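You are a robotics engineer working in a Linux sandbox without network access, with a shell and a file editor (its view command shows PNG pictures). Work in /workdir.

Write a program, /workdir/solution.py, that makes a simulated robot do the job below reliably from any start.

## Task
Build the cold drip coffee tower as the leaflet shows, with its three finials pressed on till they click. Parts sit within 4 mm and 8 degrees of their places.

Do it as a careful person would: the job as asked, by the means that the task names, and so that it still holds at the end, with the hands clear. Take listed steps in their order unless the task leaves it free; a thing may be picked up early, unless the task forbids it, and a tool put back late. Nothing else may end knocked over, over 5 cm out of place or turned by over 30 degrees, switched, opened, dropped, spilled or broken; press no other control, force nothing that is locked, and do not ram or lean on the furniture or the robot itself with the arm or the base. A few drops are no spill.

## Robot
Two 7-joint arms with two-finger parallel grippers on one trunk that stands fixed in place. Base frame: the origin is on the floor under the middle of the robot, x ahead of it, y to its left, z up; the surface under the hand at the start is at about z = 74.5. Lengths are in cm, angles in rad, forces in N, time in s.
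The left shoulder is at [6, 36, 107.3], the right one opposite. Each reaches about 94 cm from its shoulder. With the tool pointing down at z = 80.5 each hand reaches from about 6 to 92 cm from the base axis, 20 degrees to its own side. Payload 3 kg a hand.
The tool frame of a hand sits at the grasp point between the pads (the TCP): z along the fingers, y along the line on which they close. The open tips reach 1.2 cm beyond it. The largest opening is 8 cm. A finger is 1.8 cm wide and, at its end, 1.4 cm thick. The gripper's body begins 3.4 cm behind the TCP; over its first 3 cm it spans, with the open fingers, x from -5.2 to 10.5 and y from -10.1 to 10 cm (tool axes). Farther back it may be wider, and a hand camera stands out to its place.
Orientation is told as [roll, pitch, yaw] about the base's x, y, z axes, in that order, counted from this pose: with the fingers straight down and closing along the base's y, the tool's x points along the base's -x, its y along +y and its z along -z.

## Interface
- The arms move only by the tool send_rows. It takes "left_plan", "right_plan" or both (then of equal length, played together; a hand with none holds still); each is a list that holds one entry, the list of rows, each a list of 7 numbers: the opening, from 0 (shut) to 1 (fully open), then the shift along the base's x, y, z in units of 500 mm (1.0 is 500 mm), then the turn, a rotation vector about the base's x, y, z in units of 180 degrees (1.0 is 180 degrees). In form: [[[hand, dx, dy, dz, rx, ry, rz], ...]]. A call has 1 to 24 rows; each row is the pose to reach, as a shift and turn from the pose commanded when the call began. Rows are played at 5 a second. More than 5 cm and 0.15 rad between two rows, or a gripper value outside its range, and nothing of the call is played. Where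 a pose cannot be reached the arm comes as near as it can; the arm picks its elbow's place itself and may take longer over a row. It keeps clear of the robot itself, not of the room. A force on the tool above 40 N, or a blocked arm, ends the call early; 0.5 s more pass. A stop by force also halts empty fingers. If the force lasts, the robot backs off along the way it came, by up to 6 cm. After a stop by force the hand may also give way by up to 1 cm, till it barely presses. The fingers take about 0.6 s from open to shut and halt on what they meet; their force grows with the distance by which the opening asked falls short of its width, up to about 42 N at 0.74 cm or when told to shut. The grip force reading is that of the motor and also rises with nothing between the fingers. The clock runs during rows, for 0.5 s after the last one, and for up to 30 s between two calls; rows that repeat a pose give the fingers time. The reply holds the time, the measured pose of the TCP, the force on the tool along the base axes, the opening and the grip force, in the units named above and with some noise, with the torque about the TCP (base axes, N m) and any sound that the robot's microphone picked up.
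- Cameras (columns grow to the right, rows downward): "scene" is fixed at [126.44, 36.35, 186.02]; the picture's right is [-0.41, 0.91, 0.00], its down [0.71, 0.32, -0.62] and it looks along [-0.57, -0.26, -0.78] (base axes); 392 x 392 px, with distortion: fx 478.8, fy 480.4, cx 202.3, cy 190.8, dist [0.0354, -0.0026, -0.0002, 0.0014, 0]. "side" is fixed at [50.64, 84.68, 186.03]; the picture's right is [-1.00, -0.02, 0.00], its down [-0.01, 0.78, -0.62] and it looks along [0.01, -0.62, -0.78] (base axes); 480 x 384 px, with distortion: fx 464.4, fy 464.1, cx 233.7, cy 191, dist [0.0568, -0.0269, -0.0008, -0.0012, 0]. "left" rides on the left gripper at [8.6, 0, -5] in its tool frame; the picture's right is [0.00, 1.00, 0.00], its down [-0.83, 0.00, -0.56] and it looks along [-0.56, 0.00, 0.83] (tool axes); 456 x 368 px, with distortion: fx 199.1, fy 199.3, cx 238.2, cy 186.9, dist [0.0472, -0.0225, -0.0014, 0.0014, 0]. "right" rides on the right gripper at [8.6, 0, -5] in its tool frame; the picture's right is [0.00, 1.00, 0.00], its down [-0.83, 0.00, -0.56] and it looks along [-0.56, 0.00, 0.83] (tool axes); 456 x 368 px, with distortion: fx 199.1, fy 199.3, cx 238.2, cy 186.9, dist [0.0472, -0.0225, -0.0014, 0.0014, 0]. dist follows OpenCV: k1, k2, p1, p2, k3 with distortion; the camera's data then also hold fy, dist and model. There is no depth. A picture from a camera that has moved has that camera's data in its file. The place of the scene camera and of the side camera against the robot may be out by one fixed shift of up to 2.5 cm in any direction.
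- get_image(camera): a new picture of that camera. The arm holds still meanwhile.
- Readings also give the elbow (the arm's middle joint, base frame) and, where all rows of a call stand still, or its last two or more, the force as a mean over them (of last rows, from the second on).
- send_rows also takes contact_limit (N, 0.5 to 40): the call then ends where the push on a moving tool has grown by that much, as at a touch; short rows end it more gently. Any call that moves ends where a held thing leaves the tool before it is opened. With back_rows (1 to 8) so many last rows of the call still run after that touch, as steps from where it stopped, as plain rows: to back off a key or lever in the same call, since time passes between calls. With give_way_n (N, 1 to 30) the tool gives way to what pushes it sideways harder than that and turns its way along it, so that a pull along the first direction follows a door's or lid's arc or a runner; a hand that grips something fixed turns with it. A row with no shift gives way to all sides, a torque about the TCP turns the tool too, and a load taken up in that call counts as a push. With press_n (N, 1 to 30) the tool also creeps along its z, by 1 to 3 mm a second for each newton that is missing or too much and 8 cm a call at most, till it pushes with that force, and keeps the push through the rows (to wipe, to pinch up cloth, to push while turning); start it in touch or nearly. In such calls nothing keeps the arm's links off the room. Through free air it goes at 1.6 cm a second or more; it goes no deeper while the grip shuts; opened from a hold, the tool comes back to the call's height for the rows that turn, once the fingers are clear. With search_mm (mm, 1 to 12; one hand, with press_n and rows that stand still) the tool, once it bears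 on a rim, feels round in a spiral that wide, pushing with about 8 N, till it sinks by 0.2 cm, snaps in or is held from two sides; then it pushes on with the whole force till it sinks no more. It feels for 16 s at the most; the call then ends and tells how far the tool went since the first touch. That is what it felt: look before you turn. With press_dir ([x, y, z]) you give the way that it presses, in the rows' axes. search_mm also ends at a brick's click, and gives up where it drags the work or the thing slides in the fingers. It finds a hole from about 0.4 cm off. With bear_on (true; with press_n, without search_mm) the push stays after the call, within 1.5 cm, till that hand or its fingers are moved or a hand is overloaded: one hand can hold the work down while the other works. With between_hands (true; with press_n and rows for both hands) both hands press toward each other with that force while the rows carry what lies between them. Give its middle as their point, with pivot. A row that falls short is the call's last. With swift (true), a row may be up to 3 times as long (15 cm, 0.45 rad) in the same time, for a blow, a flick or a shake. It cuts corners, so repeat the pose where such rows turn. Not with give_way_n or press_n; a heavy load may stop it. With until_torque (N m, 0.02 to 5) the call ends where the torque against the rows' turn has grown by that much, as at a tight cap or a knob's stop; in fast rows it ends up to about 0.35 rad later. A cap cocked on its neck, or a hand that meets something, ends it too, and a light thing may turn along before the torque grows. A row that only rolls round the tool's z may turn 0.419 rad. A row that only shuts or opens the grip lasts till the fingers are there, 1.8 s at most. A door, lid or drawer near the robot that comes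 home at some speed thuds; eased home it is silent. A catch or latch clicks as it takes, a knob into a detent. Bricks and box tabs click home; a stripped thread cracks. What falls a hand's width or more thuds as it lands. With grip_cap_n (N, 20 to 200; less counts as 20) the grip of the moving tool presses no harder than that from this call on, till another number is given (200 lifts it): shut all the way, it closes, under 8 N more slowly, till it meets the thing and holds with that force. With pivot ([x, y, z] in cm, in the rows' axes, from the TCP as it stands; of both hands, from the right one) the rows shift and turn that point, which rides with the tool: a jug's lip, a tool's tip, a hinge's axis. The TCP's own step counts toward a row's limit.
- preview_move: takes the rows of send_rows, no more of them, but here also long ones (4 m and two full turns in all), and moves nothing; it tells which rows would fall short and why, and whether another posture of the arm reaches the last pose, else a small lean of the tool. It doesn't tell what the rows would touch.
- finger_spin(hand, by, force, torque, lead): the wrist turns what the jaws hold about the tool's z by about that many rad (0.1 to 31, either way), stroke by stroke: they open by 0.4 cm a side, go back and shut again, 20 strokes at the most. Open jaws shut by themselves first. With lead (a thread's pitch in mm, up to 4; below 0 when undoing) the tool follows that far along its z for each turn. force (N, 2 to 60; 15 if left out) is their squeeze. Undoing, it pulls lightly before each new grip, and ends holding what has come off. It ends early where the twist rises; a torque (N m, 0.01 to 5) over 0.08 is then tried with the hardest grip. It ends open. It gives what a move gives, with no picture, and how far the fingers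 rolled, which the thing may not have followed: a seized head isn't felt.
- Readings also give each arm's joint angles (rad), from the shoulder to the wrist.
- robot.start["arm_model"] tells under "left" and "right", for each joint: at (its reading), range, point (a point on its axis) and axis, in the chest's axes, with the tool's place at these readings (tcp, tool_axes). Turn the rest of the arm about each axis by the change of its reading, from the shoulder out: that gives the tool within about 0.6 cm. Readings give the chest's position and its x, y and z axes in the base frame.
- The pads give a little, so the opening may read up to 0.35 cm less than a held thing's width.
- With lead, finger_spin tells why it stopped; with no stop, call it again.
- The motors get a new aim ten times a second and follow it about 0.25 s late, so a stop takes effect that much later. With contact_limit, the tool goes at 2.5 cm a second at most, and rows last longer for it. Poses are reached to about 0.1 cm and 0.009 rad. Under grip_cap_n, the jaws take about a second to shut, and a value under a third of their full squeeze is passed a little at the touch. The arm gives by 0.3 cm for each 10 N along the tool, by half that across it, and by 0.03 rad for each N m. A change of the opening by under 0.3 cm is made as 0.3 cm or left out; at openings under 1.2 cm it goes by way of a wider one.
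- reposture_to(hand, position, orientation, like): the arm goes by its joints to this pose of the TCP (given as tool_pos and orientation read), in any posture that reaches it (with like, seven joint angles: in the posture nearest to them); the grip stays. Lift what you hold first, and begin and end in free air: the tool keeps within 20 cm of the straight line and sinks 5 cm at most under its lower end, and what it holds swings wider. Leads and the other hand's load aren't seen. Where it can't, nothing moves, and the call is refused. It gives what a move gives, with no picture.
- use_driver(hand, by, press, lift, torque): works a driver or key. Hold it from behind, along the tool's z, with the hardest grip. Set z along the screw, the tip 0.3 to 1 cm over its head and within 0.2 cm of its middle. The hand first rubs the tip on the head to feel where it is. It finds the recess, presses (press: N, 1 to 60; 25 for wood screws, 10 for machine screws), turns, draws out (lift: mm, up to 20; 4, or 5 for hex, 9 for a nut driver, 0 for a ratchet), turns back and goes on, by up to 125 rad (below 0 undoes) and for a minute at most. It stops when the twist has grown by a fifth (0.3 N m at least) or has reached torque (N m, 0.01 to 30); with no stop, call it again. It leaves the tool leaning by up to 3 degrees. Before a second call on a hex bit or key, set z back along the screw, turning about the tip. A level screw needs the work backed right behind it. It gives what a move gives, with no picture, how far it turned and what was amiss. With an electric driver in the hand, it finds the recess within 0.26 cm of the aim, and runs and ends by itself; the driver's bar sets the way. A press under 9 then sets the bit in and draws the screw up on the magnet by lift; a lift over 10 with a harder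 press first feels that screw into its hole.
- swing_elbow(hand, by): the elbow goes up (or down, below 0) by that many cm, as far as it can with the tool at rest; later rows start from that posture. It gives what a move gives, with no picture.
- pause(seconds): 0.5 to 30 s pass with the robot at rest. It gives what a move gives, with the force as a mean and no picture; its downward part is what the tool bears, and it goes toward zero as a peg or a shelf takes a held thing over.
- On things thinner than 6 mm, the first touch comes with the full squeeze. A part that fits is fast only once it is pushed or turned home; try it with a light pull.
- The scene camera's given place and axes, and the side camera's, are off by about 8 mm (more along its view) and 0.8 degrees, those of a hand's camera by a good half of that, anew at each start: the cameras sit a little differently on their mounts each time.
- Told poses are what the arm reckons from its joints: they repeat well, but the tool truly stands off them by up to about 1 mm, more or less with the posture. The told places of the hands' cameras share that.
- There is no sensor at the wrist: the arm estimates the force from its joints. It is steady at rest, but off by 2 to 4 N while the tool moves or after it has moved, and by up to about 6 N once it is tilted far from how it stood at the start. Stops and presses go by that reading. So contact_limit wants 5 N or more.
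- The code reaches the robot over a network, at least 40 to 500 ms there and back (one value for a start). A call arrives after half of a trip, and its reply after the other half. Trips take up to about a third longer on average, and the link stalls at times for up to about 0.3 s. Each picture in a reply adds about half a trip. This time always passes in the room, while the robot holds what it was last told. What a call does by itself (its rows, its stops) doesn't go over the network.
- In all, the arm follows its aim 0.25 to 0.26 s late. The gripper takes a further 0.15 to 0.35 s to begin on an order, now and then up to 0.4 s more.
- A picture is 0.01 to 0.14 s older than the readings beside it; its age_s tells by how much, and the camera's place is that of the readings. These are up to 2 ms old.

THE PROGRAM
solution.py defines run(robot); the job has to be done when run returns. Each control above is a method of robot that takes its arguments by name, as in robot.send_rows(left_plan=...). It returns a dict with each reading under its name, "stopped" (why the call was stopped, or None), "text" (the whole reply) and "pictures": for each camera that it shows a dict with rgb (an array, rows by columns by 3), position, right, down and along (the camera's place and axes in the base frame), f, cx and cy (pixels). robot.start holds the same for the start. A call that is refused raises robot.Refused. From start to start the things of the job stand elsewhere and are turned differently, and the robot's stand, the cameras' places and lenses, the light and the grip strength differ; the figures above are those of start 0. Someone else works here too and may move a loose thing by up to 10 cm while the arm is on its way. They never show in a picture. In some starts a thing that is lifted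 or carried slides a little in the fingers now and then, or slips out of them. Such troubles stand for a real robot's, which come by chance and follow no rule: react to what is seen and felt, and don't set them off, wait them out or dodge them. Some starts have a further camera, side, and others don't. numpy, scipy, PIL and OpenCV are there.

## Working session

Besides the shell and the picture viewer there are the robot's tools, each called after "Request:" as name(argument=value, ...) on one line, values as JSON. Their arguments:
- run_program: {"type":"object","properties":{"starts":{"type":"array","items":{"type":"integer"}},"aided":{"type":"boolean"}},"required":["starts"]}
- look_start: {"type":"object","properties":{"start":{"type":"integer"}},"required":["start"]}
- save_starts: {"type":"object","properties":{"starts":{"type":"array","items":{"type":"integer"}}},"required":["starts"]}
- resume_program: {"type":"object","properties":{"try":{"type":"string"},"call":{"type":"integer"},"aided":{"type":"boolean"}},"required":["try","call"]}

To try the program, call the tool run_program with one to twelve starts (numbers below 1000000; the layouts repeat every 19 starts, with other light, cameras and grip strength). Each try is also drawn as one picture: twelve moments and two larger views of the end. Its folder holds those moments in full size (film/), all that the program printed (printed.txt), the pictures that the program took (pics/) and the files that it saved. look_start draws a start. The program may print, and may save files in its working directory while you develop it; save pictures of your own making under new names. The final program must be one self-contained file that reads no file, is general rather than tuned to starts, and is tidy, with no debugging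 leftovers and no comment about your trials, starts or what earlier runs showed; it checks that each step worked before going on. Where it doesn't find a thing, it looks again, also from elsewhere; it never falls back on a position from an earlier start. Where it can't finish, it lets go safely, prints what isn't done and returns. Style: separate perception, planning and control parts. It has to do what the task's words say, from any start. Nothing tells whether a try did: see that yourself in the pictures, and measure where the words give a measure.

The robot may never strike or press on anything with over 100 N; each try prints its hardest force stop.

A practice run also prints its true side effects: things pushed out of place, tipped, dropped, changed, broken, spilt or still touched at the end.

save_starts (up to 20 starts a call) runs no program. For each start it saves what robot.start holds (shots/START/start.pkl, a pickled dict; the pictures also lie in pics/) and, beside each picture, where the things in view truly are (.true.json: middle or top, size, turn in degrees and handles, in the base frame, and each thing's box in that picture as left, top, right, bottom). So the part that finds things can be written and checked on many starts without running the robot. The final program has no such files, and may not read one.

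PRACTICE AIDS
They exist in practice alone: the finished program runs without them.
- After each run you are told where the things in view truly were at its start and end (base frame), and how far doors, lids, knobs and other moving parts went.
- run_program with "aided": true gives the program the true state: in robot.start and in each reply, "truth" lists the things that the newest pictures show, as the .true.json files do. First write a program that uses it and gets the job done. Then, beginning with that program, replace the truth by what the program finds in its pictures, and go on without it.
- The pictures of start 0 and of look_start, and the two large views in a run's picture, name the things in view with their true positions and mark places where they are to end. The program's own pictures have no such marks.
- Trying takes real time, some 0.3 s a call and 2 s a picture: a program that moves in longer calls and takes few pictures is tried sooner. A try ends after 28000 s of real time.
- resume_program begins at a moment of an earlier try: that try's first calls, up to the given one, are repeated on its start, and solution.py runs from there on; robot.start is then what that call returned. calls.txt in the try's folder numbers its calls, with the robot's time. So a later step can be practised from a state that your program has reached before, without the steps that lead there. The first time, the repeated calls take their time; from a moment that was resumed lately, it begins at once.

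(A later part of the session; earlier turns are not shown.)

```bash
cd /workdir && cat src/c_cam.py src/d_fit.py src/e_col.py
```

```text
# ======================================================================================
# Perception
# ======================================================================================

# ---- Cameras -------------------------------------------------------------------------

CAMERA_IN_TOOL = make_pose([8.6, 0, -5], np.array([[0, 1, 0], [-0.8272, 0, -0.562], [-0.562, 0, 0.8272]]).T)
PAD_SPOTS = np.array([[0.2, -4.41, 0.11], [0.2, 4.41, 0.11]])  # middles of the open black pads
FINGER_BLOCKS = [((1.35, -0.7), ((-0.15, 1.55), (-0.15, 1.85))), ((-0.7, -5.0), ((-0.1, 1.85), (-0.3, 3.6)))]


def sample(image, pixels, interpolation=cv2.INTER_LINEAR):
    """The image's values at an array of pixels of any shape."""
    flat = pixels.reshape(-1, 2).astype(np.float32)
    padded = np.concatenate([flat, np.zeros((-len(flat) % 512 + 512, 2), np.float32)])
    values = cv2.remap(image, padded.reshape(-1, 512, 2), None, interpolation, borderMode=cv2.BORDER_REPLICATE)
    return values.reshape(len(padded), -1)[:len(flat)].reshape(pixels.shape[:-1] + image.shape[2:])


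class View:
    """A picture from a hand camera, with the poses of the camera and the tool."""

    def __init__(self, picture, mount=np.eye(4), gap=8.0, load=None):
        self.rgb = picture["rgb"]
        self.size = np.array(self.rgb.shape[1::-1])
        self.focal = np.array([picture["f"], picture.get("fy", picture["f"])], float)
        self.centre = np.array([picture["cx"], picture["cy"]], float)
        self.dist = np.array(picture.get("dist", np.zeros(5)), float)
        left, _, right = np.linalg.svd(np.array([picture["right"], picture["down"], picture["along"]], float).T)
        self.told = make_pose(picture["position"], left @ right)
        self.tool = self.told @ inverse(CAMERA_IN_TOOL)
        self.gap, self.load = gap, load  # the hand's opening, and the part in it with its pose in the tool
        self.edges = self.colours = self.clear = None
        self.set_mount(mount)

    def set_mount(self, mount):
        self.pose = self.told @ mount
        self.eye, self.clear = self.pose[:3, 3], None

    def project(self, points):
        local = (points - self.eye.astype(points.dtype)) @ self.pose[:3, :3].astype(points.dtype)
        depth = np.maximum(local[..., 2], 1e-3)
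        x, y = np.clip(local[..., 0] / depth, -9, 9), np.clip(local[..., 1] / depth, -9, 9)
        k1, k2, p1, p2, k3 = self.dist.tolist()
        r2 = np.minimum(x * x + y * y, 2.6)
        gain = 1 + r2 * (k1 + r2 * (k2 + r2 * k3))
        u = x * gain + 2 * p1 * x * y + p2 * (r2 + 2 * x * x)
        v = y * gain + p1 * (r2 + 2 * y * y) + 2 * p2 * x * y
        return (np.stack([u, v], -1) * self.focal + self.centre).astype(points.dtype)

    def rays(self, pixels):
        matrix = np.array([[self.focal[0], 0, self.centre[0]], [0, self.focal[1], self.centre[1]], [0, 0, 1]])
        flat = cv2.undistortPoints(np.asarray(pixels, float).reshape(-1, 1, 2), matrix, self.dist)[:, 0]
        return unit(np.c_[flat, np.ones(len(flat))] @ self.pose[:3, :3].T)

    def shows(self, pixels):
        """Which pixels lie within the picture and beside the hand."""
        if self.clear is None:
            clear = np.zeros(self.rgb.shape[:2], np.uint8)
            clear[4:-4, 4:-4] = 1
            for side, (depths, widths) in itertools.product((-1, 1), FINGER_BLOCKS):
                corners = [(x, side * (self.gap / 2 + y), z) for x in (-1.05, 1.05) for z, ys in zip(depths, widths) for y in ys]
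                hull = cv2.convexHull(self.project(to_world(self.tool, np.array(corners))).round().astype(np.int32))
                cv2.fillConvexPoly(clear, hull, 0)
            clear[-20:] = 0
            self.clear = clear
        return sample(self.clear, pixels, cv2.INTER_NEAREST) > 0


def find_pads(views):
    """Where the two black finger pads lie in the pictures of an open hand."""
    top = int(views[0].project(to_world(views[0].tool, PAD_SPOTS))[0, 1]) - 66
    brightness = np.median([view.rgb[top:top + 115] for view in views], 0).max(2)
    spots = []
    for guess in views[0].project(to_world(views[0].tool, PAD_SPOTS)):
        first = int(guess[0]) - 70
        window = brightness[:, first:first + 140]
        dark, light = np.percentile(window, [3, 50])
        share = np.clip(((dark + light) / 2 - window) / (0.3 * (light - dark)) + 0.5, 0, 1)
        labels, _ = ndimage.label(share > 0.5)
        largest = labels == 1 + np.argmax(np.bincount(labels.ravel())[1:])
        row, column = ndimage.center_of_mass(share * ndimage.binary_dilation(largest))
        spots.append([first + column, top + row])
    return np.array(spots)


def table_texture(view, grid, blur):
    """The table's pattern as this view shows it on a grid, and how far to trust each cell."""
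    pixels = view.project(grid)
    grey = sample(np.log(view.rgb.mean(2, dtype=np.float32) + 12), pixels, cv2.INTER_CUBIC)
    band = cv2.GaussianBlur(grey, (0, 0), blur) - cv2.GaussianBlur(grey, (0, 0), 2.5 * blur)
    band /= np.sqrt(cv2.blur(band * band, (int(12 * blur) | 1,) * 2) + 1e-4)
    steep = -unit(grid - view.eye)[..., 2] > 0.55
    return band, (view.shows(pixels) & steep).astype(np.float32)


def table_equations(views, middle, height, step, blur):
    """Normal equations for the mount (6) and the table's height that make the views agree."""
    span = np.arange(-40, 40, step)
    grid = lattice(middle[0] + span, middle[1] + span, [height])[:, :, 0].astype(np.float32)
    bands, seen = map(np.array, zip(*[table_texture(view, grid, blur) for view in views]))
    window = (int(12 * blur) | 1,) * 2
    trust = seen.copy()
    for _ in range(2):
        total = (bands * trust).sum(0)
        for i, band in enumerate(bands):
            others = total - band * trust[i]
            match = cv2.blur(band * others, window) / np.sqrt(cv2.blur(others * others, window) + 0.05)
            trust[i] = seen[i] * np.clip((match - 0.45) / 0.35, 0.001, 1)
    weight = trust.sum(0) + 1e-6
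    mosaic = (bands * trust).sum(0) / weight
    slope = np.stack(np.gradient(mosaic, step), -1)
    cells = (weight > 1.5) & (np.linalg.norm(slope, axis=-1) > 0.4 / (blur * step))
    slope, trust = slope[cells], trust[:, cells]
    error = bands[:, cells] - mosaic[cells]
    trust = trust / (1 + (error / 0.7) ** 2)
    rows = []
    for view in views:
        ray = grid[cells] - view.eye
        pull = np.c_[slope, -(slope * ray[:, :2]).sum(1) / ray[:, 2]]
        rows.append(np.c_[-pull @ view.pose[:3, :3], -np.cross(ray, pull) @ view.pose[:3, :3], pull[:, 2]])
    rows = np.array(rows)
    rows -= (rows * trust[..., None]).sum(0) / (trust.sum(0) + 1e-6)[:, None]
    rows, error, trust = rows.reshape(-1, 7), error.ravel(), trust.ravel() * 0.05 / blur ** 2
    return (rows * trust[:, None]).T @ rows, (rows * trust[:, None]).T @ error


def pad_equations(view, pads):
    """Normal equations for the mount that put the finger pads where the pictures show them."""
    spots = to_world(view.tool, PAD_SPOTS)
    now = view.project(spots)
    rows = np.zeros((4, 7))
    for k, nudge in enumerate(np.eye(6) * 1e-4):
        moved = view.pose @ inverse(make_pose(nudge[:3], turn(nudge[3:]))) @ inverse(view.pose)
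        rows[:, k] = (view.project(to_world(moved, spots)) - now).ravel() / 1e-4
    return 4 * rows.T @ rows, 4 * rows.T @ (now - pads).ravel()


def calibrate(views, table_z):
    """How a hand camera truly sits on its mount, and the table's height; corrects the views."""
    pads, mount = find_pads(views), np.eye(4)
    middle = np.mean([view.eye for view in views], 0)
    damping = np.diag([1, 1, 1, 3e3, 3e3, 3e3, 1.0])
    for step, blur in [(None, None)] + [(0.4, 1.6)] * 3 + [(0.3, 1.2)] * 3 + [(0.2, 1.0)] * 3:
        matrix, vector = pad_equations(views[0], pads)
        if step:
            more = table_equations(views, middle, table_z, step, blur)
            matrix, vector = matrix + more[0], vector + more[1]
        change = -np.linalg.solve(matrix + damping * (1 if step else [1, 1, 1, 1e4, 1e4, 1e4, 1]), vector)
        mount, table_z = mount @ make_pose(change[:3], turn(change[3:6])), table_z + change[6]
        for view in views:
            view.set_mount(mount)
    return mount, table_z


# ---- Fitting a part to the edges in pictures -----------------------------------------

COARSE_TO_FINE, FINE = (3.0, 2.0, 1.2, 0.8, 0.6), (1.2, 0.8, 0.6)  # how far off an edge may be, in pixels
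SIGHT_STEPS = np.r_[0.15, 0.3, 0.5, 0.75, np.arange(1.0, 8, 0.5), np.arange(8.0, 30, 0.8)].astype(np.float32)


def hidden(points, eye, things):
    """Which of the points lie behind one of the things, seen from the eye."""
    lengths = np.linalg.norm(eye - points, axis=1)
    towards = (eye - points) / lengths[:, None]
    covered = np.zeros(len(points), bool)
    for thing in things:
        along = np.clip(((thing.centre - points) * towards).sum(1), 0, lengths)
        near = ~covered & (np.linalg.norm(points + along[:, None] * towards - thing.centre, axis=1) < thing.reach)
        if near.any():
            steps = SIGHT_STEPS[(SIGHT_STEPS > along[near].min() - thing.reach) & (SIGHT_STEPS < along[near].max() + thing.reach)]
            steps = np.minimum(steps, lengths[near, None] - 2)
            probes = (points[near, None] + steps[..., None] * towards[near, None]).astype(np.float32)
            covered[near] = (thing.distance(probes) < -0.06).any(1)
    return covered


def load_of(view):
    return [Part(view.load.kind, view.tool @ view.load.pose)] if view.load else []


def circle(radius, centre, spacing):
    count = int(np.clip(2 * np.pi * radius / spacing, 10, 64))
    out = heading(np.arange(count) * 2 * np.pi / count)
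    return centre + radius * out, np.cross(UP, out), out


def contour(kind, eye, spacing):
    """Where the part has edges when seen from the eye, in its own frame: points and tangents."""
    points, tangents = [], []
    for solid in kind.solids:
        rel = eye - solid.offset
        off_axis, bearing = max(np.hypot(*rel[:2]), 1e-6), np.arctan2(rel[1], rel[0])
        for k, (radius, height) in enumerate(solid.corners):
            normal, before = solid.normals[k], solid.normals[k - 1]
            bend = before[0] * normal[1] - before[1] * normal[0]
            if radius > 0 and (bend > 0.1 or solid.colours[k] != solid.colours[k - 1]):
                at, along, out = circle(radius, solid.offset + height * UP, spacing)
                facing = [((n[0] * out + n[1] * UP) * (eye - at)).sum(1) > 0 for n in (normal, before)]
                crisp = bend > 0.65 or solid.colours[k] != solid.colours[k - 1]
                shows = facing[0] | facing[1] if crisp else facing[0] ^ facing[1]
                points.append(at[shows]), tangents.append(along[shows])
            length = np.linalg.norm(solid.sides[k])
            if solid.real[k] and normal[0] > 0.3 and length > 0.3:
                count = max(1, round(length / spacing))
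                radii, heights = (solid.corners[k] + np.outer(np.arange(count) + 0.5, solid.sides[k]) / count).T
                cosine = (radii - normal[1] * (rel[2] - heights) / normal[0]) / off_axis
                exists = np.abs(cosine) < 0.95
                for sign in (-1, 1):
                    out = heading(bearing + sign * np.arccos(cosine[exists]))
                    points.append(solid.offset + radii[exists, None] * out + heights[exists, None] * UP)
                    tangents.append((solid.sides[k, 0] * out + solid.sides[k, 1] * UP) / length)
    for radius, height, x, y in kind.rings:
        at, along, _ = circle(radius, np.array([x, y, height]), spacing / 2)
        points.append(at), tangents.append(along)
    return np.concatenate(points), np.concatenate(tangents)


def visible_contour(parts, carrier, view, things):
    """The stretches of the parts' contours that this view shows: points and tangents in the carrier's frame."""
    points, tangents, placed = [], [], [Part(part.kind, carrier @ part.pose) for part in parts]
    for part, there in zip(parts, placed):
        spacing = max(0.2, 4.5 * np.linalg.norm(view.eye - there.centre) / view.focal[0])
        at, along = contour(part.kind, to_local(there.pose, view.eye), spacing)
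        points.append(to_world(part.pose, at))
        tangents.append(along @ part.pose[:3, :3].T)
    points, tangents = np.concatenate(points), np.concatenate(tangents)
    world = to_world(carrier, points)
    shows = view.shows(view.project(world))
    shows[shows] = ~hidden(world[shows], view.eye, placed + things)
    return points[shows], tangents[shows]


def edge_image(view):
    """The picture in channels in which a step's size tells how plain an edge is."""
    if view.edges is None:
        red, green, blue = np.moveaxis(np.sqrt(view.rgb.astype(np.float32) + 8), -1, 0)
        view.edges = np.dstack([(red + green + blue) / 3, 1.5 * (red - green), green - blue])
    return view.edges


def find_edges(view, points, tangents, span):
    """Searches across the contour. Gives its normals in the picture and the three best edges for each point."""
    pixels = view.project(points)
    along = unit(view.project(points + 0.01 * tangents) - pixels)
    across = along[:, ::-1] * [1, -1]
    offsets = np.arange(-span - 1.25, span + 1.3, 0.5)
    strips = pixels[:, None, None] + offsets[:, None, None] * across[:, None, None] + np.array([[-1.0], [0], [1]]) * along[:, None, None]
    values = sample(edge_image(view), strips, cv2.INTER_CUBIC).mean(2)
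    step = np.linalg.norm(values[:, 3:] - values[:, :-3], axis=-1)
    before, middle, after = step[:, :-2], step[:, 1:-1], step[:, 2:]
    peaks = np.where((middle > before) & (middle >= after), middle, 0)
    where = offsets[1:-4] + 0.75 + 0.25 * (before - after) / np.minimum(before - 2 * middle + after, -1e-6)
    best = np.argsort(-peaks, axis=1)[:, :3]
    strength = np.take_along_axis(peaks, best, 1) ** 2
    return across, np.take_along_axis(where, best, 1) * (strength > 0), strength / (strength + 0.6 ** 2)


def pixel_slopes(view, points, across):
    """How far a point's image moves along the normal for each cm that it moves along x, y, z."""
    moved = view.project(points[:, None] + 0.01 * np.eye(3)) - view.project(points)[:, None]
    return (moved * across[:, None]).sum(-1) / 0.01


def fit_parts(parts, views, things, stiffness, blurs=COARSE_TO_FINE, carriers=None):
    """Moves parts as one rigid body till their contours lie on the edges in the views.

    The stiffness ties them to where they are: 6 x 6, for a shift of the first one's middle and
    a turn about that. With carriers, one pose for each view, their poses are relative to these.
    Gives the motion and the share of the contours that lies on edges.
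    """
    screens = [things + ([] if carriers else load_of(view)) for view in views]
    carriers, pivot, motion = carriers or [np.eye(4)] * len(views), parts[0].centre, np.eye(4)
    for stage, blur in enumerate(blurs):
        if stage in (0, 2):
            contours = [visible_contour(parts, c @ motion, view, s) for view, c, s in zip(views, carriers, screens)]
        centre, found = to_world(motion, pivot[None])[0], []
        for view, carrier, (points, tangents) in zip(views, carriers, contours):
            if len(points):
                placed = carrier @ motion
                world = to_world(placed, points)
                across, offsets, strengths = find_edges(view, world, tangents @ placed[:3, :3].T, np.ceil(2.5 * blur))
                slopes = pixel_slopes(view, world, across) @ carrier[:3, :3]
                found.append((np.c_[slopes, np.cross(to_world(motion, points) - centre, slopes)], offsets, strengths))
        if not found:
            return np.eye(4), 0.0
        rows, offsets, strengths = map(np.concatenate, zip(*found))
        drift, change = np.r_[centre - pivot, rotvec(motion[:3, :3])], np.zeros(6)
        for _ in range(4):
            likeness = strengths * np.exp(-0.5 * ((offsets - (rows @ change)[:, None]) / blur) ** 2)
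            weights = likeness / (likeness.sum(1, keepdims=True) + 0.15) / max(blur, 0.8) ** 2
            change = np.linalg.solve((rows.T * weights.sum(1)) @ rows + stiffness,
                                     rows.T @ (weights * offsets).sum(1) - stiffness @ drift)
        axes = turn(change[3:]) @ motion[:3, :3]
        motion = make_pose(centre + change[:3] - axes @ pivot, axes)
    return motion, float(likeness.max(1).mean())


def spring(shifts, turns, lever=(0, 0, 0)):
    """A stiffness from how far a pose may be off along and about the three axes, at a lever from the middle."""
    carry = np.eye(6)
    carry[:3, 3:] = np.cross(lever, np.eye(3))
    return carry.T @ np.diag(1 / np.r_[np.broadcast_to(shifts, 3), np.broadcast_to(turns, 3)] ** 2) @ carry


# ---- Colours -------------------------------------------------------------------------

# Each material is a few bell curves over brightness, red against green and green against
# blue (all logarithmic): material, weight, three means, three spreads, three correlations.
TONES = np.array([
    (TABLE, 0.10, 4.46, 0.368, 0.355, 0.212, 0.071, 0.075, -0.69, -0.61, 0.91),
    (TABLE, 0.31, 4.67, 0.363, 0.392, 0.134, 0.042, 0.064, -0.57, -0.27, 0.75),
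    (TABLE, 0.68, 4.80, 0.329, 0.344, 0.099, 0.040, 0.049, -0.49, -0.28, 0.80),
    (TABLE, 2.91, 5.00, 0.291, 0.353, 0.096, 0.044, 0.057, -0.83, -0.53, 0.80),
    (MAT, 0.14, 4.87, 0.216, 0.342, 0.190, 0.055, 0.056, -0.75, -0.73, 0.76),
    (MAT, 1.86, 5.16, 0.149, 0.307, 0.093, 0.025, 0.031, -0.85, -0.81, 0.80),
    (BOARD, 0.16, 4.33, 0.501, 0.428, 0.163, 0.044, 0.060, -0.43, -0.16, 0.74),
    (BOARD, 0.35, 4.51, 0.438, 0.353, 0.131, 0.059, 0.065, -0.52, -0.41, 0.91),
    (BOARD, 0.49, 4.81, 0.308, 0.232, 0.159, 0.070, 0.053, -0.87, -0.76, 0.93),
    (DARK, 0.70, 3.32, 0.712, 0.661, 0.186, 0.072, 0.132, -0.70, 0.48, -0.30),
    (DARK, 0.30, 3.98, 0.507, 0.615, 0.360, 0.115, 0.264, -0.90, -0.60, 0.65),
    (LIGHT, 0.49, 4.28, 0.478, 0.722, 0.207, 0.039, 0.084, -0.80, -0.84, 0.80),
    (LIGHT, 0.21, 4.74, 0.365, 0.551, 0.235, 0.084, 0.110, -0.95, -0.91, 0.94),
    (BRASS, 0.15, 3.88, 0.573, 1.366, 0.182, 0.080, 0.146, -0.81, 0.01, -0.08),
    (BRASS, 0.15, 4.26, 0.436, 0.863, 0.320, 0.095, 0.261, -0.87, -0.58, 0.47),
    (BRASS, 0.27, 4.65, 0.316, 0.813, 0.268, 0.085, 0.224, -0.92, -0.67, 0.74),
    (BRASS, 0.13, 5.24, 0.111, 0.459, 0.171, 0.067, 0.236, -0.88, -0.81, 0.76),
    (GLASS, 0.08, 4.84, 0.154, 0.399, 0.259, 0.062, 0.126, -0.72, 0.60, -0.37),
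    (GLASS, 0.50, 4.89, 0.089, 0.239, 0.100, 0.032, 0.038, -0.23, 0.15, 0.66),
    (GLASS, 0.43, 5.04, 0.061, 0.181, 0.155, 0.025, 0.059, -0.70, -0.88, 0.78),
    (WHITE, 0.17, 5.24, 0.095, 0.184, 0.180, 0.041, 0.072, -0.88, -0.84, 0.91),
    (WHITE, 0.83, 5.46, 0.040, 0.101, 0.057, 0.024, 0.030, -0.24, -0.13, 0.33),
])
TONE_COVARIANCES = np.array([np.outer(t[5:8], t[5:8]) * [[1, t[8], t[9]], [t[8], 1, t[10]], [t[9], t[10], 1]] for t in TONES])
CAST_SPREAD = np.diag([0.12, 0.03, 0.04]) ** 2  # how exposure and white balance vary between pictures


def tone_shares(tones, slack):
    """How far each bell curve, widened by the slack, accounts for each pixel's tone."""
    covariances = TONE_COVARIANCES + slack
    precisions = np.linalg.inv(covariances)
    means = TONES[:, 2:5] - TONES[:, 2:5].mean(0)
    tones = (tones - TONES[:, 2:5].mean(0)).astype(np.float32)
    pulls = np.einsum("kij,kj->ki", precisions, means)
    levels = np.log(TONES[:, 1]) - 0.5 * np.linalg.slogdet(covariances)[1] - 0.5 * (pulls * means).sum(1)
    terms = np.c_[(tones[:, :, None] * tones[:, None]).reshape(-1, 9), tones]
    exponents = terms @ np.c_[-0.5 * precisions.reshape(-1, 9), pulls].T.astype(np.float32) + levels.astype(np.float32)
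    densities = np.exp(np.maximum(exponents, -30))
    return densities / (densities.sum(1, keepdims=True) + 0.3), precisions


def colour_image(view, table_z):
    """For each pixel, the likelihood (0 to 255) of each material."""
    if view.colours is None:
        red, green, blue = np.moveaxis(np.log(cv2.GaussianBlur(view.rgb.astype(np.float32), (0, 0), 0.6) + 10), -1, 0)
        tones = np.dstack([(red + green + blue) / 3, red - green, green - blue])
        pixels = lattice(np.arange(4, view.size[0], 6), np.arange(4, view.size[1], 6)).reshape(-1, 2)
        rays = view.rays(pixels)
        hits = view.eye + rays * (table_z - view.eye[2]) / np.minimum(rays[:, 2:], -0.01)
        chosen = view.shows(pixels) & (hits[:, 0] > 22) & (hits[:, 0] < 105) & (np.abs(hits[:, 1]) < 65)
        few, cast = tones[pixels[chosen, 1], pixels[chosen, 0]], np.zeros(3)
        trusted = np.isin(TONES[:, 0], (TABLE, MAT, BOARD))
        for slack in (1, 0.5, 0.25, 0.1, 0.05, 0, 0, 0):
            shares, precisions = tone_shares(few - cast, slack * CAST_SPREAD)
            shares = shares * np.where(trusted, 0.02, 0.002)
            cast = np.linalg.solve(np.einsum("k,kij->ij", shares.sum(0), precisions) + np.linalg.inv(CAST_SPREAD),
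                                   np.einsum("kij,kj->i", precisions, shares.T @ few - shares.sum(0)[:, None] * TONES[:, 2:5]))
        shares, _ = tone_shares(tones.reshape(-1, 3) - cast, 0.02 * CAST_SPREAD)
        materials = shares @ (255 * (TONES[:, :1] == np.arange(SHADE))).astype(np.float32)
        view.colours = materials.astype(np.uint8).reshape(*tones.shape[:2], SHADE)
    return view.colours


class Evidence:
    """The colours in some views, less those that the known things and the floor account for."""

    def __init__(self, views, bench, known=()):
        self.views, self.images = views, {}
        for view in views:
            colours = colour_image(view, bench.height)
            old = np.zeros(colours.shape, bool)
            for thing in [*known, *load_of(view)]:
                for points, materials in thing.patches():
                    old[..., materials] |= self.silhouette(view, points)[..., None]
            if known:
                table = np.concatenate([np.linspace(a, b, 12) for a, b in zip(bench.outline, np.roll(bench.outline, -1, 0))])
                old[~self.silhouette(view, np.c_[table, np.full(len(table), bench.height)], -2), BOARD:] = True
            self.images[view] = np.dstack([colours * ~old, 255 - (colours * old).sum(2, dtype=np.uint8)])

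    @staticmethod
    def silhouette(view, points, grow=2):
        """The pixels within the convex hull of some points."""
        local = to_local(view.pose, points)
        local[:, 2] = np.maximum(local[:, 2], 0.05)
        hull = cv2.convexHull((local[:, :2] / local[:, 2:]).astype(np.float32))[:, 0]
        _, hull = cv2.intersectConvexConvex(hull, np.float32([[-1.4, -1.2], [1.4, -1.2], [1.4, 1.2], [-1.4, 1.2]])) if len(hull) > 2 else (0, None)
        mask = np.zeros(view.rgb.shape[:2], np.uint8)
        if hull is not None:
            rim = np.concatenate([np.linspace(a, b, 6) for a, b in zip(hull[:, 0], np.roll(hull[:, 0], -1, 0))])
            pixels = view.project(to_world(view.pose, np.c_[rim, np.ones(len(rim))])).round().astype(np.int32)
            cv2.fillPoly(mask, [pixels], 1)
            cv2.polylines(mask, [pixels], True, int(grow > 0), 2 * abs(grow))
        return mask > 0

    def at(self, points):
        """The likelihood (0 to 1) of each material at points in space, as a mean over the views."""
        points = points.astype(np.float32)
        total = np.zeros(points.shape[:-1] + (SHADE + 1,), np.float32)
        for view, image in self.images.items():
            pixels = view.project(points)
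            shows = view.shows(pixels)
            nearness = np.minimum(30 / np.linalg.norm(points[shows] - view.eye.astype(np.float32), axis=-1), 1.3) ** 2
            total[shows] += sample(image, pixels[shows]) * nearness[:, None]
        return total[..., :SHADE] / (total[..., SHADE:] + 60)
```

```bash
cd /workdir && cat src/f_find.py src/g_track.py
```

```text
# ---- Finding the table, the mats, the leaflet and the parts ----------------------------

RANDOM = np.random.default_rng(0)


def evolve(score, population, spread, rounds=8, keep=16, children=16):
    """A random search for the parameters with the highest score."""
    for k in range(rounds + 1):
        values = score(population)
        order = np.argsort(-values)[:keep]
        best, value = population[order[0]], values[order[0]]
        offspring = np.repeat(population[order], children, 0)
        population = np.r_[population[order], offspring + RANDOM.normal(size=offspring.shape) * spread * 0.72 ** k]
    return best, float(value)


def flat_poses(parameters, height):
    """Poses on a level surface from x, y and yaw."""
    return make_pose(parameters[..., :3] * [1, 1, 0] + UP * height, turn(parameters[..., 2:3] * UP))


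def find_table(evidence, height):
    grid = lattice(np.arange(10.0, 125), np.arange(-95.0, 96), [height])[:, :, 0]
    colours = evidence.at(grid)
    wood = ndimage.binary_opening(colours[..., TABLE] + colours[..., MAT] + colours[..., BOARD] > 0.55, iterations=2)
    labels, _ = ndimage.label(ndimage.binary_dilation(wood, iterations=2))
    top = wood & (labels == 1 + np.argmax(np.bincount(labels.ravel())[1:]))
    return cv2.convexHull(grid[top][:, :2].astype(np.float32))[:, 0].astype(float)


def find_mats(evidence, bench):
    step, (low, high) = 0.3, (bench.outline.min(0), bench.outline.max(0))
    grid = lattice(np.arange(low[0], high[0], step), np.arange(low[1], high[1], step), [bench.height + MAT_HEIGHT])[:, :, 0]
    colours = evidence.at(grid)
    contrast = colours[..., MAT] - colours[..., TABLE]
    labels, count = ndimage.label(ndimage.binary_opening((contrast > 0.2) & (bench.inset(grid) > 0), iterations=2))
    side = np.c_[np.ones(30), np.linspace(-0.95, 0.95, 30)]
    rim = np.r_[side, -side, side[:, ::-1], -side[:, ::-1]]

    def score(boxes):
        def band(grow):
            local = np.pad(rim * boxes[:, None, 3:] + grow * np.trunc(rim), ((0, 0), (0, 0), (0, 1)))
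            return sample(contrast, (to_world(flat_poses(boxes, 0), local)[..., 1::-1] - low[::-1]) / step).mean(1)
        return band(-0.25) + band(-1.0) - band(0.25) - band(1.0)

    mats = []
    for label in np.flatnonzero(np.bincount(labels.ravel())[1:] * step ** 2 > 120) + 1:
        centre, size, angle = cv2.minAreaRect(grid[labels == label][:, :2].astype(np.float32))
        start = np.array([[*centre, np.radians(angle), size[0] / 2, size[1] / 2]])
        box, _ = evolve(score, start, [0.6, 0.6, 0.04, 0.6, 0.6], rounds=12)
        section = [(-box[3], -1), (box[3], -1), (box[3], MAT_HEIGHT), (-box[3], MAT_HEIGHT)]
        mats.append(Prism(flat_poses(box, bench.height), section, box[4]))
    return mats


def find_bare(evidence, bench):
    """Places with some flat and empty table or mat around them."""
    low, high = bench.outline.min(0), bench.outline.max(0)
    grid = lattice(np.arange(low[0], high[0]), np.arange(low[1], high[1]), [0.0])[:, :, 0]
    grid[..., 2] = bench.floor(grid)
    colours = evidence.at(grid)
    empty = ndimage.minimum_filter(ndimage.uniform_filter(colours[..., TABLE] + colours[..., MAT], 3), 5) > 0.55
    flat = ndimage.maximum_filter(grid[..., 2], 7) == ndimage.minimum_filter(grid[..., 2], 7)
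    return grid[::2, ::2][(empty & flat & (bench.inset(grid) > 7))[::2, ::2]]


def find_leaflet(evidence, bench):
    """The leaflet is a white board that leans back from a front edge on the table."""
    board = np.r_[lattice(np.arange(3.0, 24, 4), np.arange(-18.0, 19, 6)).reshape(-1, 2),
                  lattice([0.8], np.arange(-20.0, 21, 2))[0], lattice(np.arange(2.0, 20, 2), [-20.2, 20.2]).reshape(-1, 2)]
    board = np.c_[0.5 * board[:, 0], board[:, 1], 0.7 + 0.866 * board[:, 0]]
    beside = np.r_[lattice([-1.0], np.arange(-22.0, 23, 2), [0]).reshape(-1, 3),
                   lattice(np.arange(0.0, 8), [-22.0, 22.0], [0]).reshape(-1, 3)]

    def score(places):
        poses = flat_poses(places, bench.height)
        on, off = (evidence.at(to_world(poses, points)) for points in (board, beside))
        return (on[..., WHITE] - on[..., TABLE]).mean(1) + 0.6 * (off[..., TABLE] - off[..., WHITE]).mean(1)

    places = lattice(np.arange(45.0, 105, 3), np.arange(-48.0, 49, 6), np.arange(-0.8, 0.9, 0.2)).reshape(-1, 3)
    place, value = evolve(score, places, [1.5, 3, 0.08], keep=8, children=8)
    return [Prism(flat_poses(place, bench.height), LEAFLET_SECTION, LEAFLET_HALF_WIDTH + 0.5)] if value > 0.55 else []


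class ColourSpace:
    """The materials that the views show at each point of a block of space."""

    def __init__(self, evidence, bench, low, high, step):
        self.low, self.step = np.array(low, float), step
        self.grid = lattice(*[np.arange(a, b, step, dtype=np.float32) for a, b in zip(low, high)])
        self.values = np.stack([evidence.at(layer) for layer in np.moveaxis(self.grid, 2, 0)], 2)
        self.values[bench.inset(self.grid[:, :, 0]) < -1] = 0

    def erase(self, thing, margin):
        """Takes away what a known thing explains."""
        first = np.maximum((thing.centre - thing.reach - margin - self.low) // self.step, 0).astype(int)
        block = tuple(slice(a, a + int(2 * (thing.reach + margin) / self.step) + 2) for a in first)
        self.values[block][thing.distance(self.grid[block]) < margin] = 0

    def at(self, points, materials):
        cells = np.clip(((points - self.low) / self.step + 0.5).astype(int), 0, np.array(self.values.shape[:3]) - 1)
        return self.values[cells[..., 0], cells[..., 1], cells[..., 2], materials]

    def seeds(self, kind, count):
        """The places that look most like the middle of a part of this kind."""
        width = np.clip(kind.radius * 0.4, 0.4, 3.0) / self.step
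        likeness = self.values[..., kind.colour] - 0.5 * (self.values[..., TABLE] + self.values[..., MAT])
        likeness = ndimage.gaussian_filter(likeness, (width, width, min(width, 0.3 * kind.height / self.step)), mode="nearest")
        best, layer = likeness.max(2), likeness.argmax(2)
        peaks = np.argwhere((best == ndimage.maximum_filter(best, int(2 * max(kind.radius, 1.5) / self.step) | 1)) & (best > 0.08))
        peaks = peaks[np.argsort(-best[tuple(peaks.T)])[:count]]
        return [self.grid[i, j, layer[i, j]].astype(float) for i, j in peaks]


def pose_from(kind, centre, axis):
    axes = swing(UP, unit(axis))
    return make_pose(centre - axes @ kind.middle, axes)


def guesses(kind, seed, space, bench):
    """Poses near a seed in which the part stands, lies or leans and fills the space of its colours."""
    chosen = RANDOM.permutation(np.flatnonzero(kind.colours < SHADE))[:110]
    core = kind.skin[chosen] - min(0.3, kind.height / 4) * kind.normals[chosen]
    shell = (kind.skin + 1.3 * kind.normals)[RANDOM.permutation(len(kind.skin))[:90]]

    def poses(rows):
        axis = unit(rows[..., 3:])
        lift = bench.floor(rows[..., :3]) + kind.rest_height(axis) + rows[..., 2]
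        return pose_from(kind, rows[..., :3] * [1, 1, 0] + lift[..., None] * UP, axis)

    def score(rows):
        placed = poses(rows)
        within, around = to_world(placed, core), to_world(placed, shell)
        value = space.at(within, kind.colours[chosen]) - 0.3 * (space.at(within, TABLE) + space.at(within, MAT))
        above = around[..., 2] > bench.height + 0.3
        beside = (space.at(around, kind.colour) * above).sum(1) / (above.sum(1) + 1)
        return value.mean(1) - 0.6 * beside - 0.02 * np.abs(rows[:, 2]) - (rows[:, 2] < -1.1) - (rows[:, 2] > 3)

    found = []
    for lean, wobble in ((0, 0), (0.6, 0.12), (np.pi / 2, 0.12))[:1 if kind in (BASE, HOLDER) else 3]:
        count = 500 if lean else 150
        axes = np.sin(lean) * heading(RANDOM.uniform(0, 2 * np.pi, count)) + np.cos(lean) * UP
        places = seed[:2] + RANDOM.normal(size=(count, 2)) * 0.3 * kind.radius
        places += axes[:, :2] * RANDOM.uniform(-0.35, 0.35, (count, 1)) * kind.height
        population = np.c_[places, RANDOM.uniform(0, 1.2, count), axes]
        row, value = evolve(score, population, [0.5, 0.5, 0.4, wobble, wobble, wobble], rounds=6, keep=10, children=12)
        found.append((value, poses(row)))
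    top = max(value for value, _ in found)
    return [pose for value, pose in found if value > max(0.1, top - 0.15)]


def best_views(centre, views, count):
    """The nearest views that show a place."""
    shown = [view for view in views if view.shows(view.project(centre[None]))[0]]
    return sorted(shown, key=lambda view: np.linalg.norm(view.eye - centre))[:count]


def colour_match(part, views, evidence, things):
    """How far the part shows in its own colours, and its main colour ends at its outline."""
    kind, hits, spills = part.kind, np.zeros((SHADE, 2)), [np.zeros(5)]
    chosen = np.flatnonzero(kind.colours < SHADE)[::max(1, len(kind.skin) // 250)]
    colours = kind.colours[chosen]
    points, normals = to_world(part.pose, kind.skin[chosen]), kind.normals[chosen] @ part.pose[:3, :3].T
    for view in views:
        image, pixels = evidence.images[view], view.project(points)
        shows = view.shows(pixels) & ((unit(view.eye - points) * normals).sum(1) > 0.3)
        shows[shows] = ~hidden(points[shows], view.eye, [part, *things, *load_of(view)])
        values = sample(image, pixels[shows]) / 255
        matches = values[np.arange(len(values)), colours[shows]] + 0.3 * (1 - values[:, SHADE])
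        np.add.at(hits, colours[shows], np.c_[matches, np.ones(len(values))])
        hull = cv2.convexHull(view.project(to_world(part.pose, kind.skin + 0.5 * kind.normals)).astype(np.float32))[:, 0]
        rim = np.concatenate([np.linspace(a, b, 1 + int(np.linalg.norm(a - b)), False) for a, b in zip(hull, np.roll(hull, -1, 0))])
        rim += 1.5 * unit(rim - rim.mean(0))
        spills.append(sample(image, rim[view.shows(rim)])[:, kind.colour] / 255)
    weights = np.sqrt(hits[:, 1])
    match = (hits[:, 0] / (hits[:, 1] + 1e-6)) @ weights / (weights.sum() + 1e-6)
    return float(match * (1 - np.concatenate(spills).mean()) ** 2)


def with_best_spin(kind, pose, evidence):
    """Turns the base or a deck about its axis to where its three pins or holes show."""
    spins = pose @ spun(np.arange(0, 2 * np.pi / 3, 0.02))
    colours = evidence.at(to_world(spins, PIN_PLACES + UP * (kind.height - (0.6 if kind is BASE else 0))))
    return spins[np.argmin(ndimage.uniform_filter1d(colours[..., BOARD].sum(1), 5, mode="wrap"))]


def variants(kind, pose):
    """A guess, and the same turned end for end where it lies."""
    axis = pose[:3, 2]
    return [pose] + [pose_from(kind, Part(kind, pose).centre, -axis)] * bool(axis[2] < 0.6 and not kind.keyed)


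def rests(part, bench, things):
    """1 where the part bears on something; less where it hovers over that, or reaches into it."""
    drops = np.arange(0, 2.1, 0.1)
    points = (part.skin(200) - np.multiply.outer(drops, UP)[:, None]).astype(np.float32)
    near = [thing for thing in bench.mats + bench.stands + things
            if np.linalg.norm(thing.centre - part.centre) < thing.reach + part.reach + 2]
    gaps = np.array([part.centre[2] - part.kind.rest_height(part.axis) - bench.height - drops]
                    + [thing.distance(points).min(1) for thing in near])
    bears = (gaps < np.minimum(gaps[:, :1], 0) - 0.1).any(0)
    misfit = max(drops[np.argmax(np.r_[bears[:-1], True])] - 0.15, -gaps[:, 0].min())
    return 0.7 + 0.3 * float(np.exp(-(misfit / {FINIAL: 0.5, DECK: 2.0}.get(part.kind, 0.9)) ** 4))


def examine(kind, pose, evidence, bench, things):
    """Fits a guess to the views and scores it by edges, colours and how it rests."""
    views = best_views(Part(kind, pose).centre, evidence.views, 5)
    if len(views) < 2:
        return Part(kind, pose)
    if kind.keyed:
        pose = with_best_spin(kind, pose, evidence)
    lean = 0.01 if kind in (BASE, HOLDER) else 0.15
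    motion, edges = fit_parts([Part(kind, pose)], views, things, spring(0.6, [lean, lean, 0.15]))
    part = Part(kind, motion @ pose)
    part.score = float(np.sqrt(edges * colour_match(part, views, evidence, things))) * rests(part, bench, things)
    return part


class Gleam:
    """The brass that some views show round a place. Being a mirror, brass is sure to show its
    colour only where it reflects the light from above."""

    def __init__(self, centre, views, evidence):
        self.views, self.maps, self.totals = views, [], []
        self.points, self.normals, colours, self.areas = FINIAL.solids[0].surface(0.27)
        self.bore = colours == DARK
        for view in views:
            window = Evidence.silhouette(view, centre + 2.3 * unit(FINIAL.skin - FINIAL.middle))
            colours = evidence.images[view].astype(np.float32) / 255
            brass = (colours[..., BRASS] + colours[..., WHITE]) * window
            self.maps.append(np.dstack([brass, colours[..., [TABLE, MAT, BOARD]].sum(2)]))
            depth = (centre - view.eye) @ view.pose[:3, 2]
            self.totals.append(brass.sum() * depth ** 3 / np.linalg.norm(centre - view.eye) / view.focal.prod())

    def overlap(self, poses):
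        """How well a finial in each of these poses accounts for it, from 0 to 1."""
        points = to_world(poses, self.points).astype(np.float32)
        normals = (self.normals @ np.swapaxes(poses[:, :3, :3], 1, 2)).astype(np.float32)
        shares = []
        for view, image, total in zip(self.views, self.maps, self.totals):
            towards = unit(view.eye - points.mean((0, 1))).astype(np.float32)
            facing = np.maximum(normals @ towards, 0)
            lit = np.clip(3 * (2 * facing * normals[..., 2] - towards[2]) + 0.5, 0, 1)
            brass, floor = np.moveaxis(sample(image, view.project(points)), -1, 0)
            right = (facing * np.where(self.bore, 0.3, 1) * brass) @ self.areas
            wrong = (facing * np.where(self.bore, floor, lit * (1 - brass) + (1 - lit) * floor)) @ self.areas
            shares.append(right / (np.maximum(total, right) + wrong + 0.1))
        return np.mean(shares, 0)


def finial_near(seed, evidence, bench, things):
    """The finial that best accounts for the brass near a place, however it is turned."""
    views = best_views(seed, evidence.views, 7)
    around = seed + 0.7 * np.r_[np.eye(3), -np.eye(2, 3)]
    views = [view for view in views if hidden(around, view.eye, things + load_of(view)).sum() < 2][:5]
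    if len(views) < 2:
        return Part(FINIAL, make_pose(seed))
    gleam, found = Gleam(seed, views, evidence), []
    for tilt, wobble, bonus in ((0, 0, -0.02), (np.pi / 2, 0.25, 0), (2.5, 0.25, -0.02)):
        axes = np.sin(tilt) * heading(RANDOM.uniform(0, 2 * np.pi, 400)) + np.cos(tilt) * UP
        rows = np.c_[seed + RANDOM.normal(size=(400, 3)) * [0.4, 0.4, 0.6], axes]
        row, _ = evolve(lambda rows: gleam.overlap(pose_from(FINIAL, rows[:, :3], rows[:, 3:])), rows,
                        [0.25] * 3 + [wobble] * 3, rounds=7, keep=10, children=10)
        pose = pose_from(FINIAL, row[:3], row[3:])
        motion, edges = fit_parts([Part(FINIAL, pose)], views, things, spring(0.15, 0.4 * wobble + 0.002), COARSE_TO_FINE[1:])
        part = Part(FINIAL, motion @ pose)
        part.score = float(np.sqrt(edges * gleam.overlap(part.pose[None])[0])) * rests(part, bench, things) + bonus
        found.append(part)
    return max(found, key=lambda part: part.score)


def clash(part, thing):
    """Whether the two cannot both be there."""
    def overlap(a, b):
        return (b.distance(to_world(a.pose, a.kind.skin)) < -0.25).mean() > 0.12

    if np.linalg.norm(part.centre - thing.centre) > part.reach + thing.reach:
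        return False
    if not isinstance(thing, Part):
        return overlap(part, thing)
    twin = thing.kind is part.kind and np.linalg.norm(part.centre - thing.centre) < 1.2
    return twin or overlap(part, thing) or overlap(thing, part)


def best_set(candidates, wanted):
    """The candidates that fit together and have the highest score in all."""
    sets = [[]]
    for part in sorted(candidates, key=lambda part: -part.score):
        clashes = {other for other in set(itertools.chain(*sets)) if clash(part, other)}
        sets += [chosen + [part] for chosen in sets
                 if not clashes.intersection(chosen) and sum(other.kind is part.kind for other in chosen) < wanted[part.kind]]
        sets = sorted(sets, key=lambda chosen: -sum(other.score - LEAST_SCORE for other in chosen))[:200]
    return sets[0]


def find_parts(wanted, views, bench, known, low, high, height=15):
    """Looks between two corners of the table for parts, given as kinds with counts, beside the known things."""
    found, space = [], None
    for group in SEARCH_ORDER:
        kinds, things, candidates = [kind for kind in group if wanted.get(kind)], known + found, []
        if not kinds:
            continue
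        evidence = Evidence(views, bench, things)
        if space is None or (found and found[-1].kind in (BASE, DECK)):
            space = ColourSpace(evidence, bench, [*low, bench.height + 0.4], [*high, bench.height + height], 0.6)
        for thing in things:
            space.erase(thing, 0.4 if isinstance(thing, Part) else 1.5)
        for kind in kinds:
            for seed in space.seeds(kind, wanted[kind] + 3):
                poses = guesses(kind, seed, space, bench)
                if kind is FINIAL:
                    candidates += [finial_near(Part(kind, pose).centre, evidence, bench, things) for pose in poses[:1]]
                else:
                    candidates += [examine(kind, other, evidence, bench, things)
                                   for pose in poses for other in variants(kind, pose)]
        found += best_set([part for part in candidates if part.score > LEAST_SCORE
                           and not any(clash(part, other) for other in things)], wanted)
    return found


LEAST_SCORE, SURE_SCORE = 0.35, 0.55
SEARCH_ORDER = [(BASE, DECK), (SHORT_POST, LONG_POST, HOLDER), (CARAFE, GROUNDS_GLASS, FLASK), (STONE, LID), (FINIAL,)]
CONTENTS = {BASE: 1, DECK: 2, SHORT_POST: 3, LONG_POST: 3, CARAFE: 1, GROUNDS_GLASS: 1, FLASK: 1, STONE: 1, LID: 1, FINIAL: 3}


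def stands_under(part, bench):
    """The peg of a post that stands on a mat, or the battens under a deck there."""
    floor = bench.floor(part.centre)
    foot = np.r_[part.centre[:2], floor]
    if floor == bench.height or part.axis[2] < 0.98:
        return []
    if part.kind is DECK:
        axes = max((part.pose @ spun(np.arange(3) * 2 * np.pi / 3))[:, :3, :3], key=lambda axes: abs(axes[0, 0]))
        return [Prism(make_pose(foot + axes @ place, axes), BATTEN_SECTION, 0.6) for place in BATTEN_PLACES]
    return [Part(PEG, make_pose(foot))] if part.kind in (SHORT_POST, LONG_POST) else []


def survey_bench(views, height):
    bench = Bench(height)
    evidence = Evidence(views, bench)
    bench.outline = find_table(evidence, height)
    bench.mats, bench.fixtures = find_mats(evidence, bench), find_leaflet(evidence, bench)
    bench.bare = find_bare(evidence, bench)
    found = find_parts({**CONTENTS, HOLDER: 2}, views, bench, bench.things(), bench.outline.min(0), bench.outline.max(0))
    bench.parts = [part for part in found if part.kind is not HOLDER]
    bench.fixtures += [part for part in found if part.kind is HOLDER]
    bench.stands = [stand for part in bench.parts for stand in stands_under(part, bench)]
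    return bench


# ---- Following known parts -------------------------------------------------------------

LEAST_SHARE = 0.36  # of a contour that lies on edges where the part is truly there


def levelled(part, views, things):
    """A part that stands or lies nearly flat does so exactly; fits what is then left free."""
    kind, axis = part.kind, part.axis
    flat = max((UP, unit(axis * [1, 1, 0])), key=lambda other: other @ axis)
    if angle_between(flat, axis) > max(0.05, 0.3 / kind.reach):
        return part
    axes = swing(axis, flat) @ part.pose[:3, :3]
    pose = make_pose(part.centre - axes @ kind.middle, axes)
    stiffness = spring(0.2, [1e-4, 1e-4, 0.05])
    return Part(kind, fit_parts([Part(kind, pose)], views, things, stiffness)[0] @ pose, part.score)


def find_again(part, views, bench):
    """The part as close views show it near where it was taken to be, or None."""
    kind, things = part.kind, bench.things(part)
    evidence = Evidence(views, bench, things)
    if kind is FINIAL:
        candidates = [finial_near(part.centre, evidence, bench, things)]
    else:
        candidates = [examine(kind, pose, evidence, bench, things) for pose in variants(kind, part.pose)]
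    if max(other.score for other in candidates) < SURE_SCORE:
        reach = kind.reach + 11
        candidates += find_parts({kind: 1}, views, bench, things, part.centre[:2] - reach, part.centre[:2] + reach)
    best = max(candidates, key=lambda other: other.score)
    return levelled(best, views, things) if best.score > LEAST_SCORE else None


def is_gone(part, views, bench):
    """Whether the views show bare table or mat where the part should be, and not its edges."""
    kind, bare = part.kind, []
    chosen = np.flatnonzero(kind.colours < SHADE)[::max(1, len(kind.skin) // 120)]
    points, normals = to_world(part.pose, kind.skin[chosen]), kind.normals[chosen] @ part.pose[:3, :3].T
    for view in views:
        pixels = view.project(points)
        shows = view.shows(pixels) & ((unit(view.eye - points) * normals).sum(1) > 0.5)
        shows &= np.linalg.norm(view.eye - points, axis=1) < 45
        shows[shows] = ~hidden(points[shows], view.eye, bench.things() + load_of(view))
        bare.append(sample(colour_image(view, bench.height), pixels[shows])[:, [TABLE, MAT]].sum(1) / 255)
    bare = np.concatenate(bare)
    if len(bare) < len(chosen) / 3 or bare.mean() < 0.6:
        return False
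    return fit_parts([part], views, bench.things(part), spring(0.1, 0.01))[1] < LEAST_SHARE


def squared_up(load):
    """Closing jaws bring a part's axis into the plane midway between them."""
    if load.kind is DECK:
        origin = load.pose[:3, 3] * [0.5, 1, 1]
        return Part(DECK, make_pose(origin, swing(load.axis, unit(load.axis * [1, 0, 1])) @ load.pose[:3, :3]))
    held_at = -load.pose[:3, 3] @ load.axis
    axes = swing(load.axis, unit(load.axis * [1, 0, 1])) @ load.pose[:3, :3]
    return Part(load.kind, make_pose((load.pose[:3, 3] + held_at * load.axis) * [1, 0, 1] - held_at * axes[:, 2], axes))


def is_pinched(load, gap):
    """Whether a part in the tool's frame is as wide between the pads as they are apart."""
    pads = lattice([-0.7, 0, 0.7], [-gap / 2, gap / 2], np.linspace(-0.6, 1.1, 6)).reshape(-1, 3)
    return abs(load.distance(pads).min()) < 0.3


def load_share(load, views, things):
    """How much of a held part's contour lies on edges. Its rings count extra, as only they show a slide."""
    likeness, on_ring = [np.zeros(1)], [np.ones(1, bool)]
    for view in views:
        points, tangents = visible_contour([load], view.tool, view, things)
        if len(points):
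            _, offsets, strengths = find_edges(view, to_world(view.tool, points), tangents @ view.tool[:3, :3].T, 2)
            likeness.append((strengths * np.exp(-0.5 * (offsets / FINE[-1]) ** 2)).max(1))
            on_ring.append(np.abs(tangents @ load.axis) < 0.1)
    likeness, on_ring = np.concatenate(likeness), np.concatenate(on_ring)
    return float(likeness.mean() + likeness[on_ring].mean()) / 2


def fit_load(load, views, things):
    """How a part sits in the hand: as before, unless the newest views plainly show that it has slid or swung."""
    gap = views[-1].gap
    views = [view for view in views[-3:] if abs(view.gap - gap) < 0.3]

    def fitted(slide, shifts, turns, blurs=COARSE_TO_FINE):
        start = Part(load.kind, shifted(load.pose, slide))
        stiffness = spring(shifts, turns, -start.centre)
        part = Part(load.kind, fit_parts([start], views, things, stiffness, blurs, [v.tool for v in views])[0] @ start.pose)
        return replace(part, score=load_share(part, views, things))

    if load.kind is DECK:
        views = views[-1:]
        return fitted(0, [0.15, 0.15, 0.1], [0.01, 0.02, 0.03])
    kept = replace(load, score=fitted(0, [0.03, 0.03, 0.05], 0.003, FINE).score * is_pinched(load, gap))
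    if kept.score > 0.65:
        return kept
    down = -views[-1].tool[2, :3]
    slides = [length * way for way in [UP] + [down] * int(down[2] < 0.9) for length in np.arange(-0.4, 3.3, 0.4)]
    swings = [0.003, 0.003 if load.kind is FINIAL else 0.08, 0.003]
    moved = [fitted(slide, [0.03, 0.02, 0.3], swings) for slide in slides
             if is_pinched(Part(load.kind, shifted(load.pose, slide)), gap)]
    moved = [part for part in moved if is_pinched(part, gap) and np.linalg.norm(part.centre - load.centre) > 0.25]
    best = max([kept] + moved, key=lambda part: part.score)
    return best if best.score > kept.score + 0.22 / len(views) else kept


def fit_tower(tower, guides, views, bench):
    """Corrects the tower as a whole, then the parts that will guide the next one. Tells whether it is there."""
    parts = tower.parts()
    stiffness = spring([0.5, 0.5, 0.05], [1e-4, 1e-4, 0.03])
    motion, share = fit_parts(parts, views, bench.things(*parts), stiffness)
    if share < LEAST_SHARE:
        return False
    for part in parts:
        part.pose = motion @ part.pose
    for guide in [seat.part for seat in guides if seat.part and seat is not tower.foot]:
        stiffness = spring([0.04, 0.04, 0.01], 1e-4)
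        guide.pose = fit_parts([guide], views, bench.things(guide), stiffness, FINE)[0] @ guide.pose
    return True


def find_tower(tower, views, bench):
    """Looks for a tower that has been moved as a whole. Tells whether it was found."""
    parts, foot = tower.parts(), tower.foot.part.pose
    things = bench.things(*parts)
    evidence = Evidence(views, bench, things)
    disc = np.concatenate([part.skin(200) for part in parts if part.kind.keyed]) - foot[:3, 3]
    beside = 10.5 * heading(np.arange(40) * np.pi / 20)

    def score(places):
        on, off = (evidence.at(np.pad(places, ((0, 0), (0, 1)))[:, None] + foot[:3, 3] + points)
                   for points in (disc, beside))
        return on[..., [BOARD, DARK]].sum(-1).mean(1) - on[..., TABLE].mean(1) + 0.5 * off[..., TABLE].mean(1)

    place, _ = evolve(score, lattice(*[np.arange(-14.0, 15, 2)] * 2).reshape(-1, 2), 1.0, keep=6, children=8)
    fits = []
    for spin in spun(np.arange(-1.0, 1.1, 0.125)):
        guess = shifted(foot, np.r_[place, 0]) @ spin @ inverse(foot)
        moved = [Part(part.kind, guess @ part.pose) for part in parts]
        motion, share = fit_parts(moved, views, things, spring([0.6, 0.6, 0.05], [1e-4, 1e-4, 0.08]))
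        fits.append((share, motion @ guess))
    share, motion = max(fits, key=lambda fit: fit[0])
    for part in parts if share > LEAST_SHARE else []:
        part.pose = motion @ part.pose
    return share > LEAST_SHARE


def guide_points(tower, seat):
    """Points on what the next part has to meet, to aim the camera at."""
    ring = heading(np.arange(12) * np.pi / 6)
    bottom = tower.goal(seat)[:3, 3]
    if seat.kind is DECK:
        return np.concatenate([guide.part.pose[:3, 3] + guide.kind.height * UP + 0.3 * ring[::3] for guide in seat.supports])
    radius = min(seat.kind.radius, 3.0)
    return np.r_[bottom + seat.entry * UP + 0.5 * radius * ring[::2], bottom + seat.entry * UP + radius * ring]
```

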